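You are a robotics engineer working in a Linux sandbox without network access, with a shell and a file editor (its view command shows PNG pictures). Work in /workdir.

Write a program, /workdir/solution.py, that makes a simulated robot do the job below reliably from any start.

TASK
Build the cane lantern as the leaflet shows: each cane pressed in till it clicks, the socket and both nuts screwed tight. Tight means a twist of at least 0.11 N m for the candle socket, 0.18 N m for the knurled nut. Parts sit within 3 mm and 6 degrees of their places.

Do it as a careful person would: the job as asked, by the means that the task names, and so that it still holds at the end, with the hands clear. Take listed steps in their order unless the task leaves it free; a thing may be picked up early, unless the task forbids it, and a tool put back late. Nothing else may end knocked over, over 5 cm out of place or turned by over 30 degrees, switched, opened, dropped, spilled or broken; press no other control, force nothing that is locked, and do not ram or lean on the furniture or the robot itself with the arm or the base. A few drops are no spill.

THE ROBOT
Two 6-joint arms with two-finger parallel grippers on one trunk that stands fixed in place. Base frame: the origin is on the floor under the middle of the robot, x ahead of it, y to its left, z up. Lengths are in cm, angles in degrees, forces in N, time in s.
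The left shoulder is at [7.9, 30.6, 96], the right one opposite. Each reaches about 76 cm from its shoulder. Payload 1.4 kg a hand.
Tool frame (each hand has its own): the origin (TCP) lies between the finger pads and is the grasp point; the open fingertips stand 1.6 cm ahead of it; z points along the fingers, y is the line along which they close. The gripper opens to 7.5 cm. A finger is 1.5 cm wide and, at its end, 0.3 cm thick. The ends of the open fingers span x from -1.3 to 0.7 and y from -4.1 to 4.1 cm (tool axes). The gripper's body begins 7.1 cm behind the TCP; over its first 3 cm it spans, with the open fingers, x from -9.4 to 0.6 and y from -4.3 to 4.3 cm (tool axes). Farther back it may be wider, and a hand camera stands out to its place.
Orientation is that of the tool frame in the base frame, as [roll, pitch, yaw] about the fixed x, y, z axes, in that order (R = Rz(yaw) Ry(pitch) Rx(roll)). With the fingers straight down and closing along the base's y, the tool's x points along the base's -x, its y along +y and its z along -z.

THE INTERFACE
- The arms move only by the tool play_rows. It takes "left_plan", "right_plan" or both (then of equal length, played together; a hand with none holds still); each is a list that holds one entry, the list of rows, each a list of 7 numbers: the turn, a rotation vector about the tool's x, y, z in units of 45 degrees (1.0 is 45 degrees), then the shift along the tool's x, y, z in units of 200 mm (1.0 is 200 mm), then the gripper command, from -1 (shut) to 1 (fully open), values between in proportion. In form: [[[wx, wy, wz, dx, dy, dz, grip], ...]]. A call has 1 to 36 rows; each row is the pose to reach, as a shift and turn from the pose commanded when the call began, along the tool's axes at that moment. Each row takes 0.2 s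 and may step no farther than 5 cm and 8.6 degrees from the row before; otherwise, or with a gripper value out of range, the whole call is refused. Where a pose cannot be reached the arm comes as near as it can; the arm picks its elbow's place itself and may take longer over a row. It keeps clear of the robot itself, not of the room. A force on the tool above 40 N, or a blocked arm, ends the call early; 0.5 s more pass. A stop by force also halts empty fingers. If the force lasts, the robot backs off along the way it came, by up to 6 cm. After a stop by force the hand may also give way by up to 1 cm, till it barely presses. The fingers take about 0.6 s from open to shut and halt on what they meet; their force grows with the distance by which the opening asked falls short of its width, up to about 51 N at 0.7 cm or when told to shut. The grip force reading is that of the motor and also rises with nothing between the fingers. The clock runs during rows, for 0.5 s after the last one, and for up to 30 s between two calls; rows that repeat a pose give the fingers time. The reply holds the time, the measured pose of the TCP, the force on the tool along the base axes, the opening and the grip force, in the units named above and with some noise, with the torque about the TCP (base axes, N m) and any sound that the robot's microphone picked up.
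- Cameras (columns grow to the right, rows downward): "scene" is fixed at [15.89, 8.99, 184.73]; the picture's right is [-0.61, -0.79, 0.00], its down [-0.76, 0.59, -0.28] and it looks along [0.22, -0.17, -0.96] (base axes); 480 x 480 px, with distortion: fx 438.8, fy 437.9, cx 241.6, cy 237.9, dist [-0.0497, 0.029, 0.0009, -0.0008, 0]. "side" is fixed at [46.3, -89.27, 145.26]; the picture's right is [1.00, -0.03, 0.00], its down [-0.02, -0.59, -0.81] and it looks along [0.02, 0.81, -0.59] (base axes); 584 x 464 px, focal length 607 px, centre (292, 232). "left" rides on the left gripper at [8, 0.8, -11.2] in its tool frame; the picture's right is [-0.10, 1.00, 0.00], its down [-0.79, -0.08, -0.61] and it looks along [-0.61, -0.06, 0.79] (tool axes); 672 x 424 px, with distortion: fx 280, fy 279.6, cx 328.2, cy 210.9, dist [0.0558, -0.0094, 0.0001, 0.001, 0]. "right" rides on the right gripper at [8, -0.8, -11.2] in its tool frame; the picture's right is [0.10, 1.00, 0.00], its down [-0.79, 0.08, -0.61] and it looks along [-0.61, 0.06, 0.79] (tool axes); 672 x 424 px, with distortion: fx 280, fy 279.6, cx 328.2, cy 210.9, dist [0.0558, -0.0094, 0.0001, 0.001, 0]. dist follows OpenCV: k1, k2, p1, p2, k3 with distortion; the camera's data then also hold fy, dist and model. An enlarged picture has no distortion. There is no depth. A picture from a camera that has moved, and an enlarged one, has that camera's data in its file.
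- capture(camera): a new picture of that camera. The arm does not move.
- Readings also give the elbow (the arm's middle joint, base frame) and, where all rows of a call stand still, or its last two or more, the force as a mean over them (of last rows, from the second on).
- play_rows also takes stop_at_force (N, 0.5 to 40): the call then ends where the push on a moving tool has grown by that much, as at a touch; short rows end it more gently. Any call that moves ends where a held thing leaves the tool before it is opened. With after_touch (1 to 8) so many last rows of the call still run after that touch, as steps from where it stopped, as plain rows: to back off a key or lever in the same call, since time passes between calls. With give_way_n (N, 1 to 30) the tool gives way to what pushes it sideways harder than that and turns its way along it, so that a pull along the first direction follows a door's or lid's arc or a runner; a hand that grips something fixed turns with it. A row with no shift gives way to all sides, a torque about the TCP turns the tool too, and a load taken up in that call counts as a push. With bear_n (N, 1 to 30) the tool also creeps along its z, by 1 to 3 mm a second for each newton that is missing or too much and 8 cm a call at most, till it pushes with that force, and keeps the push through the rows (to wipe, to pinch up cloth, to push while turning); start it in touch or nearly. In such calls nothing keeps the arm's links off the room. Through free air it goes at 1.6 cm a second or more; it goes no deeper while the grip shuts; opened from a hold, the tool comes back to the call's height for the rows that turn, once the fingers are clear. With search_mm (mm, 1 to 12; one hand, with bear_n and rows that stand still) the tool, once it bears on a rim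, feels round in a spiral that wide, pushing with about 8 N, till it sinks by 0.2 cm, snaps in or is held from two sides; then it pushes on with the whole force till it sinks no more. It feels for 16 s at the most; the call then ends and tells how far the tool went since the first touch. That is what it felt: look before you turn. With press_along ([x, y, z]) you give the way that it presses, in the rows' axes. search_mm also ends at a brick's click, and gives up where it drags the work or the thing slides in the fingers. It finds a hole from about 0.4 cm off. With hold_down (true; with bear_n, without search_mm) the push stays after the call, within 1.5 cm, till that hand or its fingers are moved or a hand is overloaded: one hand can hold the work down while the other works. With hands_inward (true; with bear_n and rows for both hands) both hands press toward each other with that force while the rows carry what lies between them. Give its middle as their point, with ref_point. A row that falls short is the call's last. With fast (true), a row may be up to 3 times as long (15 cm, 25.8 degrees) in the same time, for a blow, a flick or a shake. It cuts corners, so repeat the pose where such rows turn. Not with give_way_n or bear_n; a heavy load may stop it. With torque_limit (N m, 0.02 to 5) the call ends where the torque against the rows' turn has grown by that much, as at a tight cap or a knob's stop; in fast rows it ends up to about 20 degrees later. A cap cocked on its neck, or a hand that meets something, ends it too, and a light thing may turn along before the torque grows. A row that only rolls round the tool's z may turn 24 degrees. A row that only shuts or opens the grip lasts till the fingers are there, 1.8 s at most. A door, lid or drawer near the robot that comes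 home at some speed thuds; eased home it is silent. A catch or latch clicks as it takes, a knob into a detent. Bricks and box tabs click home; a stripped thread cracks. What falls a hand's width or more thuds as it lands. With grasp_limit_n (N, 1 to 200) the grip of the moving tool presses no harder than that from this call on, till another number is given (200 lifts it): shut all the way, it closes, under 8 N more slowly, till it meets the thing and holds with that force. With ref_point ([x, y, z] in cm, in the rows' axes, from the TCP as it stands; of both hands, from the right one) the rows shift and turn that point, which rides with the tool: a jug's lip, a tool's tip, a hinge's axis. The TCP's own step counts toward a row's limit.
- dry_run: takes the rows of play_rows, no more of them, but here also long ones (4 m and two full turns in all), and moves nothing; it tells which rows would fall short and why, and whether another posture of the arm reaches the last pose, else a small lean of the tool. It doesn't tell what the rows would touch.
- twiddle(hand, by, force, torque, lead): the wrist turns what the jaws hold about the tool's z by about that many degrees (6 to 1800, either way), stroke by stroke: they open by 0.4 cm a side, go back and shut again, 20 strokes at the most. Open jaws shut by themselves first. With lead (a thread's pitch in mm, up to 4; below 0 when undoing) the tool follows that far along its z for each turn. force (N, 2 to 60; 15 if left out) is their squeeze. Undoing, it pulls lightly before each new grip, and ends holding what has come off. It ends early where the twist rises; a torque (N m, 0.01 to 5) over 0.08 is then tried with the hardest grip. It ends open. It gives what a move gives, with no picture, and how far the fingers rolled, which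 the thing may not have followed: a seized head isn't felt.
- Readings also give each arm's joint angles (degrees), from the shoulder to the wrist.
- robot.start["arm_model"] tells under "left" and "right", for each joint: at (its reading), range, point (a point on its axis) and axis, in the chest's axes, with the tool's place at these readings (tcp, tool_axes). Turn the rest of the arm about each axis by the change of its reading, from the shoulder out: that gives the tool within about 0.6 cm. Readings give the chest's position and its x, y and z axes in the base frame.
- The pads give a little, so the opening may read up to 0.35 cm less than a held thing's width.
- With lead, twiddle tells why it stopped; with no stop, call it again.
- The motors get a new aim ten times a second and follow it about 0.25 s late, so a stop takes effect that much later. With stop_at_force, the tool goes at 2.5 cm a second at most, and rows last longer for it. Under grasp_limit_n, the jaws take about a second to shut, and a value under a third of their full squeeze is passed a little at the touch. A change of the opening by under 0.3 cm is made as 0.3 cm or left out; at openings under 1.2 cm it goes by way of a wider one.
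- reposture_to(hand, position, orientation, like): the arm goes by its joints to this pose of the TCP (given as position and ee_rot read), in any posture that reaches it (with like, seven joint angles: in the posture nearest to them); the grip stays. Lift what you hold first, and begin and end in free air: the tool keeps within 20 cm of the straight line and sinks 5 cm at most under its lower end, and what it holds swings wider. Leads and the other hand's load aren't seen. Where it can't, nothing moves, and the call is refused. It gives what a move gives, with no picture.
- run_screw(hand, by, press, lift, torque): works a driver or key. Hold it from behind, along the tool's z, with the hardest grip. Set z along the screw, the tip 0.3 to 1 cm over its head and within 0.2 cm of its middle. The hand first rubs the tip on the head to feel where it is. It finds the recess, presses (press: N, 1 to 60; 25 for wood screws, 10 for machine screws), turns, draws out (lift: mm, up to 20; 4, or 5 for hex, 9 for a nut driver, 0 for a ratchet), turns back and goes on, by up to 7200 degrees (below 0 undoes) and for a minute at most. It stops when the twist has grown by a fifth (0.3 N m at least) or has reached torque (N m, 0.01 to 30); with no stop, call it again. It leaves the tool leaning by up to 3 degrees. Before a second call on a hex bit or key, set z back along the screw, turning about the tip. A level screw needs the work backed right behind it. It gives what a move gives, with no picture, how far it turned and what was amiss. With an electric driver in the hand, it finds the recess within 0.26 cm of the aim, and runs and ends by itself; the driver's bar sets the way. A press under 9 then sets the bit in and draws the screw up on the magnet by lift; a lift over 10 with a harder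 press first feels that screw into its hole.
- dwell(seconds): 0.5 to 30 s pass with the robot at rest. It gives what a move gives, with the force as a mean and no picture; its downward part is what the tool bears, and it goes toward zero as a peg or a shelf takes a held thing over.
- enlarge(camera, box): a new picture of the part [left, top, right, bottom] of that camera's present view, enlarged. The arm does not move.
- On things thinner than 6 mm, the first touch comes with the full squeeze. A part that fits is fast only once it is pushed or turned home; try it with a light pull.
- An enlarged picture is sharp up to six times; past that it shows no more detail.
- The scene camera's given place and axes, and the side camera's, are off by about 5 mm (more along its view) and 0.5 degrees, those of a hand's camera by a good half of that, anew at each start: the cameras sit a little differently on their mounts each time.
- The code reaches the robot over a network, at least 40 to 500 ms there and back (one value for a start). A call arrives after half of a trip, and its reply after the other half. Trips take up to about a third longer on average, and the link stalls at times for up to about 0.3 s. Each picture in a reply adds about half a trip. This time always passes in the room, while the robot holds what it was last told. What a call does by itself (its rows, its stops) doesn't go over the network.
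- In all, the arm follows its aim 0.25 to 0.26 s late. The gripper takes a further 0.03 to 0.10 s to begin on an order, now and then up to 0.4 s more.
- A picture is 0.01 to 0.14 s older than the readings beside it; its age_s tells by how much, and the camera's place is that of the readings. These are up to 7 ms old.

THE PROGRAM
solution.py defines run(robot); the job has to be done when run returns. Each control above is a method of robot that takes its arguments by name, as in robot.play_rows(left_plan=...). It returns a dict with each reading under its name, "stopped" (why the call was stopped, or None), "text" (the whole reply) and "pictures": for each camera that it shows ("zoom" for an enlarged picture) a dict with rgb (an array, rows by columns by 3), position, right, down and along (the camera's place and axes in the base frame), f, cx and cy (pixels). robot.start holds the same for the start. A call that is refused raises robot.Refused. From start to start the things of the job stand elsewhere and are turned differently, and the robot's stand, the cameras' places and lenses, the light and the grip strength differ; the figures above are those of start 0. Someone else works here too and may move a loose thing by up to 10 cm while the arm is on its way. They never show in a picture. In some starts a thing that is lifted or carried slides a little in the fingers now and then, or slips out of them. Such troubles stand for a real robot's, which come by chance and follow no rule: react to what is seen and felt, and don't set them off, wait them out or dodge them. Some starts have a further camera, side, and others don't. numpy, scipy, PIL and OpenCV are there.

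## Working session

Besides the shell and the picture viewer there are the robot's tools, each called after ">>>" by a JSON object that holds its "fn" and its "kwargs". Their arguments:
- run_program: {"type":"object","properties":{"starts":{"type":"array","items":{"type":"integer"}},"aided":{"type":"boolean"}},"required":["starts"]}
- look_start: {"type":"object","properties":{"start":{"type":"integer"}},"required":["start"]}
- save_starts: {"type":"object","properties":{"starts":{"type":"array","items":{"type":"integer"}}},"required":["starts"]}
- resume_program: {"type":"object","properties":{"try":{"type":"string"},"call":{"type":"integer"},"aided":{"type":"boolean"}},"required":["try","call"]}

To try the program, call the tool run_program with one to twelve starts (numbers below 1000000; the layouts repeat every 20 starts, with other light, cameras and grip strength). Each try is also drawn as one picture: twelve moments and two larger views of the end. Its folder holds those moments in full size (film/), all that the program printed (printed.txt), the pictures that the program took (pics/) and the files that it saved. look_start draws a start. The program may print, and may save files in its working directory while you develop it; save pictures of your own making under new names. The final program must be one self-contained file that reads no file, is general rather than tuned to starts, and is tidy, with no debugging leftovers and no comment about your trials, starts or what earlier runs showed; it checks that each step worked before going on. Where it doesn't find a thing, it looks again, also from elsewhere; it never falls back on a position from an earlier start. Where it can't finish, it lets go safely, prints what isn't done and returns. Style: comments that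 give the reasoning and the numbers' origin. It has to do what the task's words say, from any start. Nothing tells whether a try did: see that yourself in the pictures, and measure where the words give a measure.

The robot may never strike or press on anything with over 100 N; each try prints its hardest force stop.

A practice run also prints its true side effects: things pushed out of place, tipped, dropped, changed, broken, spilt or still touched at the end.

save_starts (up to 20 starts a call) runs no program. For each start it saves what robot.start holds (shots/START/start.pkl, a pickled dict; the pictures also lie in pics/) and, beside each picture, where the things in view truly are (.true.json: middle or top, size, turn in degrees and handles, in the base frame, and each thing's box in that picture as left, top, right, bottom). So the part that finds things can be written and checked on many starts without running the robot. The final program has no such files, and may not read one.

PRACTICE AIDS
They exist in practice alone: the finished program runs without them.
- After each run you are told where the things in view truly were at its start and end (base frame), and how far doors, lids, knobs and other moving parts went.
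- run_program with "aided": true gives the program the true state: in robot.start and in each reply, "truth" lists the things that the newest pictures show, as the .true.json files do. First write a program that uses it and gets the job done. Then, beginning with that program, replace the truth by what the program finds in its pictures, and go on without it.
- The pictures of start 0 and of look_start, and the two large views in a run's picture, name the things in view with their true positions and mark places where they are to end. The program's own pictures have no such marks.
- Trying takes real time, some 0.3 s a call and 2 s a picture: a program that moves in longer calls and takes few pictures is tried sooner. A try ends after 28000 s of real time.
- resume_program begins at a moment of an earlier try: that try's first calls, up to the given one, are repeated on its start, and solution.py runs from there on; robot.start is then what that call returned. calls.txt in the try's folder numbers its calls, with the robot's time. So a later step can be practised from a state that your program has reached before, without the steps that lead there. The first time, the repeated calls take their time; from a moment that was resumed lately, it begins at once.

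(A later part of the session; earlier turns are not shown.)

>>> {"fn": "run_program", "kwargs": {"starts": [164,165,166,167,168,169,170,171,172,173,174,175], "aided": false}}

```text
start 164: the program ran to its end; ended at 2484 s after 1267 calls; force stops 0; side effects: none; picture: runs/056_start164/film.png
truly, at the start (base frame, cm): lantern foot middle [50.5, 5.4, 79.0], turned 34.0 degrees; short candle middle [34.5, 9.2, 75.9], turned 40.0 degrees; lantern glass middle [60.1, -29.7, 77.8], turned -117.0 degrees; lantern ring middle [38.1, 28.1, 74.7], turned -70.0 degrees; candle socket middle [36.6, -29.2, 75.5], turned -47.0 degrees; lantern cane middle [34.5, 43.0, 78.7], turned -90.0 degrees; lantern cane middle [38.3, 43.0, 78.7], turned -90.0 degrees; lantern cane middle [42.1, 43.0, 78.7], turned -90.0 degrees; lantern cane middle [45.9, 43.0, 78.7], turned -90.0 degrees; lantern cane middle [49.7, 43.0, 78.7], turned -90.0 degrees; lantern cane middle [53.5, 43.0, 78.7], turned -90.0 degrees; lantern cane middle [34.5, -19.0, 78.7], turned -90.0 degrees; lantern cane middle [38.3, -19.0, 78.7], turned -90.0 degrees; lantern cane middle [42.1, -19.0, 78.7], turned -90.0 degrees; lantern cane middle [45.9, -19.0, 78.7], turned -90.0 degrees; lantern cane middle [49.7, -19.0, 78.7], turned -90.0 degrees
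truly, at the end (base frame, cm): lantern foot middle [36.9, -3.7, 79.0], turned 1.0 degrees; short candle middle [36.9, -3.8, 79.2], turned 19.0 degrees; lantern glass middle [36.8, -3.8, 79.6], turned -77.0 degrees; lantern ring middle [36.9, -3.8, 82.3], turned -128.0 degrees; candle socket middle [36.9, -3.7, 77.3], turned 67.0 degrees; lantern cane middle [42.5, -1.0, 78.7], turned -96.0 degrees; lantern cane middle [40.7, 1.1, 78.7], turned 150.0 degrees; lantern cane middle [38.2, 2.3, 78.7], turned 165.0 degrees; lantern cane middle [35.5, 2.3, 78.7], turned -178.0 degrees; lantern cane middle [31.3, -1.1, 78.7], turned -120.0 degrees; lantern cane middle [33.0, 1.1, 78.7], turned -157.0 degrees; lantern cane middle [42.5, -6.4, 78.7], turned 144.0 degrees; lantern cane middle [40.8, -8.5, 78.7], turned -112.0 degrees; lantern cane middle [38.4, -9.8, 78.7], turned -112.0 degrees; lantern cane middle [35.6, -9.8, 78.7], turned -120.0 degrees; lantern cane middle [31.4, -6.5, 78.7], turned 165.0 degrees
The lantern is built.

start 165: the program ran to its end; ended at 2177 s after 1264 calls; force stops 0; side effects: none; picture: runs/056_start165/film.png
truly, at the start (base frame, cm): lantern foot middle [52.9, 0.9, 79.0], turned -93.0 degrees; short candle middle [58.4, -22.6, 75.9], turned 48.0 degrees; lantern glass middle [48.3, -12.7, 77.8], turned -12.0 degrees; lantern ring middle [42.7, 20.9, 74.7], turned -84.0 degrees; candle socket middle [37.7, 5.9, 75.5], turned -76.0 degrees; lantern cane middle [39.5, 33.0, 78.7], turned -90.0 degrees; lantern cane middle [43.3, 33.0, 78.7], turned -90.0 degrees; lantern cane middle [47.1, 33.0, 78.7], turned -90.0 degrees; lantern cane middle [50.9, 33.0, 78.7], turned -90.0 degrees; lantern cane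 middle [54.7, 33.0, 78.7], turned -90.0 degrees; lantern cane middle [58.5, 33.0, 78.7], turned -90.0 degrees; lantern cane middle [39.5, -29.0, 78.7], turned -90.0 degrees; lantern cane middle [43.3, -29.0, 78.7], turned -90.0 degrees; lantern cane middle [47.1, -29.0, 78.7], turned -90.0 degrees; lantern cane middle [50.9, -29.0, 78.7], turned -90.0 degrees; lantern cane middle [54.7, -29.0, 78.7], turned -90.0 degrees
truly, at the end (base frame, cm): lantern foot middle [39.9, -6.9, 79.0], turned -173.0 degrees; short candle middle [39.9, -6.9, 79.2], turned 72.0 degrees; lantern glass middle [39.8, -7.0, 79.6], turned -4.0 degrees; lantern ring middle [39.9, -7.0, 82.3], turned -121.0 degrees; candle socket middle [39.9, -6.9, 77.3], turned -92.0 degrees; lantern cane middle [45.1, -3.5, 78.7], turned 159.0 degrees; lantern cane middle [43.1, -1.6, 78.7], turned -166.0 degrees; lantern cane middle [40.5, -0.7, 78.7], turned 160.0 degrees; lantern cane middle [34.0, -4.9, 78.7], turned -106.0 degrees; lantern cane middle [37.7, -1.1, 78.7], turned 56.0 degrees; lantern cane middle [35.4, -2.6, 78.7], turned 130.0 degrees; lantern cane middle [45.8, -8.9, 78.7], turned 142.0 degrees; lantern cane middle [44.3, -11.2, 78.7], turned -87.0 degrees; lantern cane middle [42.0, -12.7, 78.7], turned -136.0 degrees; lantern cane middle [39.3, -13.1, 78.7], turned -113.0 degrees; lantern cane middle [36.7, -12.2, 78.7], turned -149.0 degrees
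The lantern is built.

start 166: the program ran to its end; ended at 2146 s after 1232 calls; force stops 0; side effects: none; picture: runs/056_start166/film.png
truly, at the start (base frame, cm): lantern foot middle [60.4, -16.3, 79.0], turned -175.0 degrees; short candle middle [46.0, -14.2, 75.9], turned -165.0 degrees; lantern glass middle [39.0, -43.7, 77.8], turned -145.0 degrees; lantern ring middle [56.9, 12.3, 74.7], turned 50.0 degrees; candle socket middle [39.0, -3.7, 75.5], turned -86.0 degrees; lantern cane middle [39.5, 28.0, 78.7], turned -90.0 degrees; lantern cane middle [43.3, 28.0, 78.7], turned -90.0 degrees; lantern cane middle [47.1, 28.0, 78.7], turned -90.0 degrees; lantern cane middle [50.9, 28.0, 78.7], turned -90.0 degrees; lantern cane middle [54.7, 28.0, 78.7], turned -90.0 degrees; lantern cane middle [58.5, 28.0, 78.7], turned -90.0 degrees; lantern cane middle [39.5, -34.0, 78.7], turned -90.0 degrees; lantern cane middle [43.3, -34.0, 78.7], turned -90.0 degrees; lantern cane middle [47.1, -34.0, 78.7], turned -90.0 degrees; lantern cane middle [50.9, -34.0, 78.7], turned -90.0 degrees; lantern cane middle [54.7, -34.0, 78.7], turned -90.0 degrees
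truly, at the end (base frame, cm): lantern foot middle [39.9, 13.3, 79.0], turned -47.0 degrees; short candle middle [39.9, 13.3, 79.2], turned -137.0 degrees; lantern glass middle [39.9, 13.2, 79.6], turned -79.0 degrees; lantern ring middle [40.0, 13.2, 82.3], turned 4.0 degrees; candle socket middle [39.9, 13.3, 77.3], turned 1.0 degrees; lantern cane middle [45.7, 11.0, 78.7], turned -2.0 degrees; lantern cane middle [46.1, 13.7, 78.7], turned 13.0 degrees; lantern cane middle [45.3, 16.3, 78.7], turned 43.0 degrees; lantern cane middle [43.4, 18.4, 78.7], turned -78.0 degrees; lantern cane middle [40.9, 19.4, 78.7], turned -62.0 degrees; lantern cane middle [38.1, 19.2, 78.7], turned -70.0 degrees; lantern cane middle [34.2, 15.5, 78.7], turned 36.0 degrees; lantern cane middle [41.7, 7.3, 78.7], turned 11.0 degrees; lantern cane middle [33.7, 12.8, 78.7], turned 41.0 degrees; lantern cane middle [39.0, 7.1, 78.7], turned -9.0 degrees; lantern cane middle [34.6, 10.2, 78.7], turned 5.0 degrees
The lantern is built.

start 167: the program ran to its end; ended at 2259 s after 1281 calls; force stops 0; side effects: none; picture: runs/056_start167/film.png
truly, at the start (base frame, cm): lantern foot middle [63.1, -4.2, 79.0], turned -84.0 degrees; short candle middle [41.3, -10.5, 75.9], turned 122.0 degrees; lantern glass middle [41.7, -28.8, 77.8], turned -131.0 degrees; lantern ring middle [47.8, 28.5, 74.7], turned -60.0 degrees; candle socket middle [39.7, 2.5, 75.5], turned -81.0 degrees; lantern cane middle [39.5, 43.0, 78.7], turned -90.0 degrees; lantern cane middle [43.3, 43.0, 78.7], turned -90.0 degrees; lantern cane middle [47.1, 43.0, 78.7], turned -90.0 degrees; lantern cane middle [50.9, 43.0, 78.7], turned -90.0 degrees; lantern cane middle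 [54.7, 43.0, 78.7], turned -90.0 degrees; lantern cane middle [58.5, 43.0, 78.7], turned -90.0 degrees; lantern cane middle [39.5, -19.0, 78.7], turned -90.0 degrees; lantern cane middle [43.3, -19.0, 78.7], turned -90.0 degrees; lantern cane middle [47.1, -19.0, 78.7], turned -90.0 degrees; lantern cane middle [50.9, -19.0, 78.7], turned -90.0 degrees; lantern cane middle [54.7, -19.0, 78.7], turned -90.0 degrees
truly, at the end (base frame, cm): lantern foot middle [40.0, 2.5, 79.0], turned -92.0 degrees; short candle middle [40.0, 2.4, 79.2], turned 127.0 degrees; lantern glass middle [40.0, 2.4, 79.6], turned -88.0 degrees; lantern ring middle [39.9, 2.5, 82.3], turned -92.0 degrees; candle socket middle [40.0, 2.5, 77.3], turned -29.0 degrees; lantern cane middle [44.7, -1.5, 78.7], turned 141.0 degrees; lantern cane middle [46.0, 0.9, 78.7], turned -100.0 degrees; lantern cane middle [42.5, -3.2, 78.7], turned 166.0 degrees; lantern cane middle [46.1, 3.7, 78.7], turned -144.0 degrees; lantern cane middle [45.0, 6.2, 78.7], turned 144.0 degrees; lantern cane middle [42.9, 8.0, 78.7], turned -136.0 degrees; lantern cane middle [37.5, 8.2, 78.7], turned 4.0 degrees; lantern cane middle [35.3, 6.5, 78.7], turned -82.0 degrees; lantern cane middle [34.0, 4.0, 78.7], turned -77.0 degrees; lantern cane middle [33.9, 1.3, 78.7], turned -67.0 degrees; lantern cane middle [37.1, -3.0, 78.7], turned 133.0 degrees
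Setback at standing the foot ready: a move was cut short.
The lantern is built.

start 168: the program ran to its end; ended at 2726 s after 1456 calls; force stops 0; side effects: none; picture: runs/056_start168/film.png
truly, at the start (base frame, cm): lantern foot middle [47.6, -6.7, 79.0], turned 90.0 degrees; short candle middle [44.2, -23.9, 75.9], turned 68.0 degrees; lantern glass middle [62.5, -21.3, 77.8], turned 66.0 degrees; lantern ring middle [41.6, 14.9, 74.7], turned -77.0 degrees; candle socket middle [36.9, -23.8, 75.5], turned 134.0 degrees; lantern cane middle [39.5, 28.0, 78.7], turned -90.0 degrees; lantern cane middle [43.3, 28.0, 78.7], turned -90.0 degrees; lantern cane middle [47.1, 28.0, 78.7], turned -90.0 degrees; lantern cane middle [50.9, 28.0, 78.7], turned -90.0 degrees; lantern cane middle [54.7, 28.0, 78.7], turned -90.0 degrees; lantern cane middle [58.5, 28.0, 78.7], turned -90.0 degrees; lantern cane middle [39.5, -34.0, 78.7], turned -90.0 degrees; lantern cane middle [43.3, -34.0, 78.7], turned -90.0 degrees; lantern cane middle [47.1, -34.0, 78.7], turned -90.0 degrees; lantern cane middle [50.9, -34.0, 78.7], turned -90.0 degrees; lantern cane middle [54.7, -34.0, 78.7], turned -90.0 degrees
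truly, at the end (base frame, cm): lantern foot middle [40.4, -8.1, 79.0], turned 14.0 degrees; short candle middle [40.5, -8.2, 79.2], turned 95.0 degrees; lantern glass middle [40.5, -8.1, 79.6], turned 93.0 degrees; lantern ring middle [40.4, -8.2, 82.3], turned -89.0 degrees; candle socket middle [40.4, -8.1, 77.3], turned 78.0 degrees; lantern cane middle [45.2, -4.2, 78.7], turned -111.0 degrees; lantern cane middle [43.0, -2.5, 78.7], turned -91.0 degrees; lantern cane middle [40.3, -1.9, 78.7], turned -66.0 degrees; lantern cane middle [34.4, -6.9, 78.7], turned 22.0 degrees; lantern cane middle [37.7, -2.6, 78.7], turned -165.0 degrees; lantern cane middle [35.5, -4.4, 78.7], turned 149.0 degrees; lantern cane middle [46.5, -9.4, 78.7], turned -77.0 degrees; lantern cane middle [45.4, -11.9, 78.7], turned 7.0 degrees; lantern cane middle [43.2, -13.7, 78.7], turned 5.0 degrees; lantern cane middle [40.6, -14.3, 78.7], turned -24.0 degrees; lantern cane middle [37.9, -13.8, 78.7], turned -10.0 degrees
Setback at tightening the socket: the foot is not where it was.
Setback at tightening the socket: the foot is not where it was.
Setback at cane 1: the right rack has shifted, so its grasp is planned anew.
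The lantern is built.

start 169: the program ran to its end; ended at 2335 s after 1409 calls; force stops 0; side effects: none; picture: runs/056_start169/film.png
truly, at the start (base frame, cm): lantern foot middle [49.0, -5.1, 79.0], turned -78.0 degrees; short candle middle [41.1, -25.1, 75.9], turned -176.0 degrees; lantern glass middle [64.1, 2.7, 77.8], turned -30.0 degrees; lantern ring middle [43.0, 15.0, 74.7], turned -90.0 degrees; candle socket middle [54.3, -20.6, 75.5], turned -34.0 degrees; lantern cane middle [39.5, 28.0, 78.7], turned -90.0 degrees; lantern cane middle [43.3, 28.0, 78.7], turned -90.0 degrees; lantern cane middle [47.1, 28.0, 78.7], turned -90.0 degrees; lantern cane middle [50.9, 28.0, 78.7], turned -90.0 degrees; lantern cane middle [54.7, 28.0, 78.7], turned -90.0 degrees; lantern cane middle [58.5, 28.0, 78.7], turned -90.0 degrees; lantern cane middle [39.5, -34.0, 78.7], turned -90.0 degrees; lantern cane middle [43.3, -34.0, 78.7], turned -90.0 degrees; lantern cane middle [47.1, -34.0, 78.7], turned -90.0 degrees; lantern cane middle [50.9, -34.0, 78.7], turned -90.0 degrees; lantern cane middle [54.7, -34.0, 78.7], turned -90.0 degrees
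truly, at the end (base frame, cm): lantern foot middle [40.4, -3.5, 79.0], turned -105.0 degrees; short candle middle [40.4, -3.6, 79.2], turned -170.0 degrees; lantern glass middle [40.4, -3.5, 79.6], turned -98.0 degrees; lantern ring middle [40.4, -3.6, 82.3], turned -105.0 degrees; candle socket middle [40.4, -3.5, 77.3], turned 28.0 degrees; lantern cane middle [36.3, -8.3, 78.7], turned 165.0 degrees; lantern cane middle [34.7, -6.0, 78.7], turned -103.0 degrees; lantern cane middle [34.2, -3.3, 78.7], turned -82.0 degrees; lantern cane middle [39.2, 2.5, 78.7], turned -170.0 degrees; lantern cane middle [34.9, -0.7, 78.7], turned 15.0 degrees; lantern cane middle [36.7, 1.4, 78.7], turned -52.0 degrees; lantern cane middle [46.0, -1.1, 78.7], turned 14.0 degrees; lantern cane middle [44.4, 1.2, 78.7], turned -28.0 degrees; lantern cane middle [46.6, -3.8, 78.7], turned -2.0 degrees; lantern cane middle [45.9, -6.4, 78.7], turned 15.0 degrees; lantern cane middle [44.1, -8.5, 78.7], turned 13.0 degrees
The lantern is built.

start 170: the program ran to its end; ended at 2649 s after 1525 calls; force stops 0; side effects: none; picture: runs/056_start170/film.png
truly, at the start (base frame, cm): lantern foot middle [52.7, -12.8, 79.0], turned -30.0 degrees; short candle middle [67.4, -29.5, 75.9], turned 67.0 degrees; lantern glass middle [61.9, 3.6, 77.8], turned -151.0 degrees; lantern ring middle [42.6, 10.0, 74.7], turned 96.0 degrees; candle socket middle [31.8, -17.9, 75.5], turned 70.0 degrees; lantern cane middle [34.5, 23.0, 78.7], turned -90.0 degrees; lantern cane middle [38.3, 23.0, 78.7], turned -90.0 degrees; lantern cane middle [42.1, 23.0, 78.7], turned -90.0 degrees; lantern cane middle [45.9, 23.0, 78.7], turned -90.0 degrees; lantern cane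 middle [49.7, 23.0, 78.7], turned -90.0 degrees; lantern cane middle [53.5, 23.0, 78.7], turned -90.0 degrees; lantern cane middle [34.5, -39.0, 78.7], turned -90.0 degrees; lantern cane middle [38.3, -39.0, 78.7], turned -90.0 degrees; lantern cane middle [42.1, -39.0, 78.7], turned -90.0 degrees; lantern cane middle [45.9, -39.0, 78.7], turned -90.0 degrees; lantern cane middle [49.7, -39.0, 78.7], turned -90.0 degrees
truly, at the end (base frame, cm): lantern foot middle [33.3, -5.2, 79.0], turned 6.0 degrees; short candle middle [33.4, -5.3, 79.2], turned 107.0 degrees; lantern glass middle [33.4, -5.2, 79.6], turned -121.0 degrees; lantern ring middle [33.3, -5.3, 82.3], turned 83.0 degrees; candle socket middle [33.3, -5.2, 77.3], turned 167.0 degrees; lantern cane middle [38.6, -1.9, 78.7], turned 37.0 degrees; lantern cane middle [36.6, 0.0, 78.7], turned -78.0 degrees; lantern cane middle [34.0, 0.9, 78.7], turned -69.0 degrees; lantern cane middle [27.5, -3.1, 78.7], turned 22.0 degrees; lantern cane middle [31.3, 0.6, 78.7], turned -173.0 degrees; lantern cane middle [28.9, -0.8, 78.7], turned -123.0 degrees; lantern cane middle [39.2, -7.3, 78.7], turned -86.0 degrees; lantern cane middle [37.7, -9.6, 78.7], turned 12.0 degrees; lantern cane middle [35.3, -11.1, 78.7], turned 26.0 degrees; lantern cane middle [32.6, -11.4, 78.7], turned -21.0 degrees; lantern cane middle [30.0, -10.5, 78.7], turned 40.0 degrees
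Setback at starting nut 1: a move was cut short.
The lantern is built.

start 171: the program ran to its end; ended at 2535 s after 1368 calls; force stops 0; side effects: none; picture: runs/056_start171/film.png
truly, at the start (base frame, cm): lantern foot middle [53.9, 2.4, 79.0], turned -88.0 degrees; short candle middle [67.3, 2.4, 75.9], turned 14.0 degrees; lantern glass middle [51.9, -35.3, 77.8], turned -154.0 degrees; lantern ring middle [41.2, 21.8, 74.7], turned -89.0 degrees; candle socket middle [49.3, -14.7, 75.5], turned -66.0 degrees; lantern cane middle [39.5, 33.0, 78.7], turned -90.0 degrees; lantern cane middle [43.3, 33.0, 78.7], turned -90.0 degrees; lantern cane middle [47.1, 33.0, 78.7], turned -90.0 degrees; lantern cane middle [50.9, 33.0, 78.7], turned -90.0 degrees; lantern cane middle [54.7, 33.0, 78.7], turned -90.0 degrees; lantern cane middle [58.5, 33.0, 78.7], turned -90.0 degrees; lantern cane middle [39.5, -29.0, 78.7], turned -90.0 degrees; lantern cane middle [43.3, -29.0, 78.7], turned -90.0 degrees; lantern cane middle [47.1, -29.0, 78.7], turned -90.0 degrees; lantern cane middle [50.9, -29.0, 78.7], turned -90.0 degrees; lantern cane middle [54.7, -29.0, 78.7], turned -90.0 degrees
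truly, at the end (base frame, cm): lantern foot middle [38.3, -8.1, 79.0], turned -128.0 degrees; short candle middle [38.3, -8.1, 79.2], turned -38.0 degrees; lantern glass middle [38.2, -8.0, 79.6], turned -103.0 degrees; lantern ring middle [38.3, -8.1, 82.3], turned -129.0 degrees; candle socket middle [38.3, -8.1, 77.3], turned -95.0 degrees; lantern cane middle [32.7, -10.8, 78.7], turned 137.0 degrees; lantern cane middle [32.1, -8.1, 78.7], turned 142.0 degrees; lantern cane middle [39.7, -2.0, 78.7], turned -80.0 degrees; lantern cane middle [32.7, -5.4, 78.7], turned -106.0 degrees; lantern cane middle [36.9, -2.0, 78.7], turned 48.0 degrees; lantern cane middle [34.4, -3.2, 78.7], turned 134.0 degrees; lantern cane middle [43.9, -5.4, 78.7], turned -174.0 degrees; lantern cane middle [44.5, -8.0, 78.7], turned 172.0 degrees; lantern cane middle [43.9, -10.7, 78.7], turned 141.0 degrees; lantern cane middle [42.2, -12.9, 78.7], turned -94.0 degrees; lantern cane middle [39.7, -14.1, 78.7], turned -143.0 degrees
Setback at starting nut 2: the nut 2 is not where it was.
The lantern is built.

start 172: the program ran to its end; ended at 2121 s after 1236 calls; force stops 0; side effects: none; picture: runs/056_start172/film.png
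truly, at the start (base frame, cm): lantern foot middle [53.4, -2.8, 79.0], turned -178.0 degrees; short candle middle [49.9, -25.8, 75.9], turned 125.0 degrees; lantern glass middle [38.1, -20.3, 77.8], turned -146.0 degrees; lantern ring middle [46.1, 16.3, 74.7], turned -84.0 degrees; candle socket middle [50.1, -18.9, 75.5], turned 53.0 degrees; lantern cane middle [34.5, 28.0, 78.7], turned -90.0 degrees; lantern cane middle [38.3, 28.0, 78.7], turned -90.0 degrees; lantern cane middle [42.1, 28.0, 78.7], turned -90.0 degrees; lantern cane middle [45.9, 28.0, 78.7], turned -90.0 degrees; lantern cane middle [49.7, 28.0, 78.7], turned -90.0 degrees; lantern cane middle [53.5, 28.0, 78.7], turned -90.0 degrees; lantern cane middle [34.5, -34.0, 78.7], turned -90.0 degrees; lantern cane middle [38.3, -34.0, 78.7], turned -90.0 degrees; lantern cane middle [42.1, -34.0, 78.7], turned -90.0 degrees; lantern cane middle [45.9, -34.0, 78.7], turned -90.0 degrees; lantern cane middle [49.7, -34.0, 78.7], turned -90.0 degrees
truly, at the end (base frame, cm): lantern foot middle [35.7, -7.8, 79.0], turned 179.0 degrees; short candle middle [35.7, -7.8, 79.2], turned 147.0 degrees; lantern glass middle [35.7, -7.8, 79.6], turned -132.0 degrees; lantern ring middle [35.7, -7.8, 82.3], turned -78.0 degrees; candle socket middle [35.7, -7.8, 77.3], turned 153.0 degrees; lantern cane middle [41.3, -5.2, 78.7], turned 30.0 degrees; lantern cane middle [39.7, -3.0, 78.7], turned -172.0 degrees; lantern cane middle [37.2, -1.8, 78.7], turned 153.0 degrees; lantern cane middle [30.2, -5.0, 78.7], turned 14.0 degrees; lantern cane middle [34.4, -1.7, 78.7], turned -180.0 degrees; lantern cane middle [31.9, -2.9, 78.7], turned -144.0 degrees; lantern cane middle [41.3, -10.6, 78.7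], turned -94.0 degrees; lantern cane middle [39.5, -12.7, 78.7], turned 7.0 degrees; lantern cane middle [37.0, -13.9, 78.7], turned 18.0 degrees; lantern cane middle [34.3, -13.8, 78.7], turned -16.0 degrees; lantern cane middle [31.8, -12.6, 78.7], turned 107.0 degrees
The lantern is built.

start 173: the program ran to its end; ended at 2124 s after 1268 calls; force stops 0; side effects: none; picture: runs/056_start173/film.png
truly, at the start (base frame, cm): lantern foot middle [35.6, 12.0, 79.0], turned 0.0 degrees; short candle middle [52.3, -19.0, 75.9], turned 100.0 degrees; lantern glass middle [56.4, -27.8, 77.8], turned 36.0 degrees; lantern ring middle [34.3, 29.8, 74.7], turned -88.0 degrees; candle socket middle [30.6, -9.1, 75.5], turned 91.0 degrees; lantern cane middle [29.5, 43.0, 78.7], turned -90.0 degrees; lantern cane middle [33.3, 43.0, 78.7], turned -90.0 degrees; lantern cane middle [37.1, 43.0, 78.7], turned -90.0 degrees; lantern cane middle [40.9, 43.0, 78.7], turned -90.0 degrees; lantern cane middle [44.7, 43.0, 78.7], turned -90.0 degrees; lantern cane middle [48.5, 43.0, 78.7], turned -90.0 degrees; lantern cane middle [29.5, -19.0, 78.7], turned -90.0 degrees; lantern cane middle [33.3, -19.0, 78.7], turned -90.0 degrees; lantern cane middle [37.1, -19.0, 78.7], turned -90.0 degrees; lantern cane middle [40.9, -19.0, 78.7], turned -90.0 degrees; lantern cane middle [44.7, -19.0, 78.7], turned -90.0 degrees
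truly, at the end (base frame, cm): lantern foot middle [35.3, 12.4, 79.0], turned -4.0 degrees; short candle middle [35.3, 12.4, 79.2], turned 150.0 degrees; lantern glass middle [35.3, 12.4, 79.6], turned 84.0 degrees; lantern ring middle [35.3, 12.4, 82.3], turned -107.0 degrees; candle socket middle [35.3, 12.4, 77.3], turned 78.0 degrees; lantern cane middle [41.0, 14.7, 78.7], turned -89.0 degrees; lantern cane middle [39.4, 17.0, 78.7], turned -177.0 degrees; lantern cane middle [37.0, 18.3, 78.7], turned 157.0 degrees; lantern cane middle [34.3, 18.5, 78.7], turned -169.0 degrees; lantern cane middle [31.7, 17.5, 78.7], turned 142.0 degrees; lantern cane middle [29.9, 15.5, 78.7], turned -132.0 degrees; lantern cane middle [40.6, 9.3, 78.7], turned -141.0 degrees; lantern cane middle [38.8, 7.3, 78.7], turned -97.0 degrees; lantern cane middle [36.2, 6.3, 78.7], turned -116.0 degrees; lantern cane middle [29.5, 10.1, 78.7], turned 161.0 degrees; lantern cane middle [33.5, 6.5, 78.7], turned -138.0 degrees
The lantern is built.

start 174: the program ran to its end; ended at 2733 s after 1346 calls; force stops 0; side effects: none; picture: runs/056_start174/film.png
truly, at the start (base frame, cm): lantern foot middle [53.4, -9.3, 79.0], turned 103.0 degrees; short candle middle [48.6, -26.8, 75.9], turned -82.0 degrees; lantern glass middle [73.1, -5.5, 77.8], turned -49.0 degrees; lantern ring middle [50.5, 10.2, 74.7], turned -85.0 degrees; candle socket middle [45.8, -49.7, 75.5], turned 99.0 degrees; lantern cane middle [44.5, 23.0, 78.7], turned -90.0 degrees; lantern cane middle [48.3, 23.0, 78.7], turned -90.0 degrees; lantern cane middle [52.1, 23.0, 78.7], turned -90.0 degrees; lantern cane middle [55.9, 23.0, 78.7], turned -90.0 degrees; lantern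 cane middle [59.7, 23.0, 78.7], turned -90.0 degrees; lantern cane middle [63.5, 23.0, 78.7], turned -90.0 degrees; lantern cane middle [44.5, -39.0, 78.7], turned -90.0 degrees; lantern cane middle [48.3, -39.0, 78.7], turned -90.0 degrees; lantern cane middle [52.1, -39.0, 78.7], turned -90.0 degrees; lantern cane middle [55.9, -39.0, 78.7], turned -90.0 degrees; lantern cane middle [59.7, -39.0, 78.7], turned -90.0 degrees
truly, at the end (base frame, cm): lantern foot middle [42.8, -9.8, 79.0], turned 37.0 degrees; short candle middle [42.8, -9.9, 79.2], turned -51.0 degrees; lantern glass middle [42.9, -9.8, 79.6], turned -11.0 degrees; lantern ring middle [42.8, -9.8, 82.3], turned -66.0 degrees; candle socket middle [42.8, -9.8, 77.3], turned 153.0 degrees; lantern cane middle [36.7, -11.1, 78.7], turned -118.0 degrees; lantern cane middle [45.6, -4.3, 78.7], turned -93.0 degrees; lantern cane middle [36.8, -8.3, 78.7], turned -98.0 degrees; lantern cane middle [42.9, -3.6, 78.7], turned -75.0 degrees; lantern cane middle [38.0, -5.9, 78.7], turned -165.0 degrees; lantern cane middle [40.2, -4.2, 78.7], turned -47.0 degrees; lantern cane middle [48.9, -8.6, 78.7], turned -99.0 degrees; lantern cane middle [48.8, -11.3, 78.7], turned -36.0 degrees; lantern cane middle [47.6, -13.8, 78.7], turned 30.0 degrees; lantern cane middle [45.4, -15.5, 78.7], turned -23.0 degrees; lantern cane middle [42.7, -16.0, 78.7], turned -43.0 degrees
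The lantern is built.

start 175: the program ran to its end; ended at 2576 s after 1314 calls; force stops 0; side effects: none; picture: runs/056_start175/film.png
truly, at the start (base frame, cm): lantern foot middle [45.6, 2.1, 79.0], turned -86.0 degrees; short candle middle [57.8, -1.1, 75.9], turned -176.0 degrees; lantern glass middle [63.0, -8.2, 77.8], turned 113.0 degrees; lantern ring middle [44.0, 20.0, 74.7], turned -90.0 degrees; candle socket middle [54.0, -18.3, 75.5], turned 49.0 degrees; lantern cane middle [39.5, 33.0, 78.7], turned -90.0 degrees; lantern cane middle [43.3, 33.0, 78.7], turned -90.0 degrees; lantern cane middle [47.1, 33.0, 78.7], turned -90.0 degrees; lantern cane middle [50.9, 33.0, 78.7], turned -90.0 degrees; lantern cane middle [54.7, 33.0, 78.7], turned -90.0 degrees; lantern cane middle [58.5, 33.0, 78.7], turned -90.0 degrees; lantern cane middle [39.5, -29.0, 78.7], turned -90.0 degrees; lantern cane middle [43.3, -29.0, 78.7], turned -90.0 degrees; lantern cane middle [47.1, -29.0, 78.7], turned -90.0 degrees; lantern cane middle [50.9, -29.0, 78.7], turned -90.0 degrees; lantern cane middle [54.7, -29.0, 78.7], turned -90.0 degrees
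truly, at the end (base frame, cm): lantern foot middle [40.2, -9.7, 79.0], turned -149.0 degrees; short candle middle [40.2, -9.7, 79.2], turned 164.0 degrees; lantern glass middle [40.1, -9.6, 79.6], turned 123.0 degrees; lantern ring middle [40.1, -9.7, 82.3], turned -124.0 degrees; candle socket middle [40.2, -9.7, 77.3], turned 151.0 degrees; lantern cane middle [43.6, -4.5, 78.7], turned -179.0 degrees; lantern cane middle [34.0, -10.2, 78.7], turned 137.0 degrees; lantern cane middle [41.1, -3.5, 78.7], turned 153.0 degrees; lantern cane middle [34.4, -7.5, 78.7], turned -109.0 degrees; lantern cane middle [38.3, -3.8, 78.7], turned 56.0 degrees; lantern cane middle [35.9, -5.2, 78.7], turned 122.0 degrees; lantern cane middle [46.4, -9.1, 78.7], turned 165.0 degrees; lantern cane middle [46.0, -11.9, 78.7], turned -149.0 degrees; lantern cane middle [44.5, -14.2, 78.7], turned -111.0 degrees; lantern cane middle [42.1, -15.6, 78.7], turned -134.0 degrees; lantern cane middle [39.4, -15.8, 78.7], turned -127.0 degrees
Setback at starting nut 1: the nut 1 is not where it was.
The lantern is built.
```

```bash
cd /workdir && md5sum solution.py && cat lastpics.py && cat ends.py && python3 lastpics.py 056; python3 ends.py 056; ls runs/056_start164 runs/056_start164/film
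```

```text
c172d754677140443762fc1974d8a2e9  solution.py
import sys,glob,os
from PIL import Image,ImageDraw
run=sys.argv[1];M=Image.new('RGB',(1800,1520))
for k,d in enumerate(sorted(glob.glob('runs/%s_*'%run))):
    fs=sorted(glob.glob(d+'/pics/*_zoom.png'),key=lambda f:int(os.path.basename(f).split('_')[0]))
    im=Image.open(fs[-1]).convert('RGB').resize((600,380),Image.LANCZOS);ImageDraw.Draw(im).text((4,4),fs[-1]+' of %d calls'%len(open(d+'/calls.txt').readlines()),fill=(255,255,0));M.paste(im,(k%3*600,k//3*380))
M.save('tmp/last.png')
import sys,glob
from PIL import Image,ImageDraw
run=sys.argv[1];fs=sorted(glob.glob('runs/%s_*/film.png'%run))
for part in (0,1):
    M=Image.new('RGB',(1920,900))
    for k,f in enumerate(fs[6*part:6*part+6]):
        im=Image.open(f).convert('RGB').crop((0,600,1280,1000)).resize((960,300),Image.LANCZOS);ImageDraw.Draw(im).text((4,286),f,fill=(255,255,0));M.paste(im,(k%2*960,k//2*300))
    M.save('tmp/ends%d.png'%part)
runs/056_start164:
calls.txt
film
film.png
pics
printed.txt
solution.py

runs/056_start164/film:
00_0s.png
01_61s.png
02_123s.png
03_248s.png
04_389s.png
05_599s.png
06_821s.png
07_1015s.png
08_1249s.png
09_1714s.png
10_2109s.png
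11_2484s.png
```

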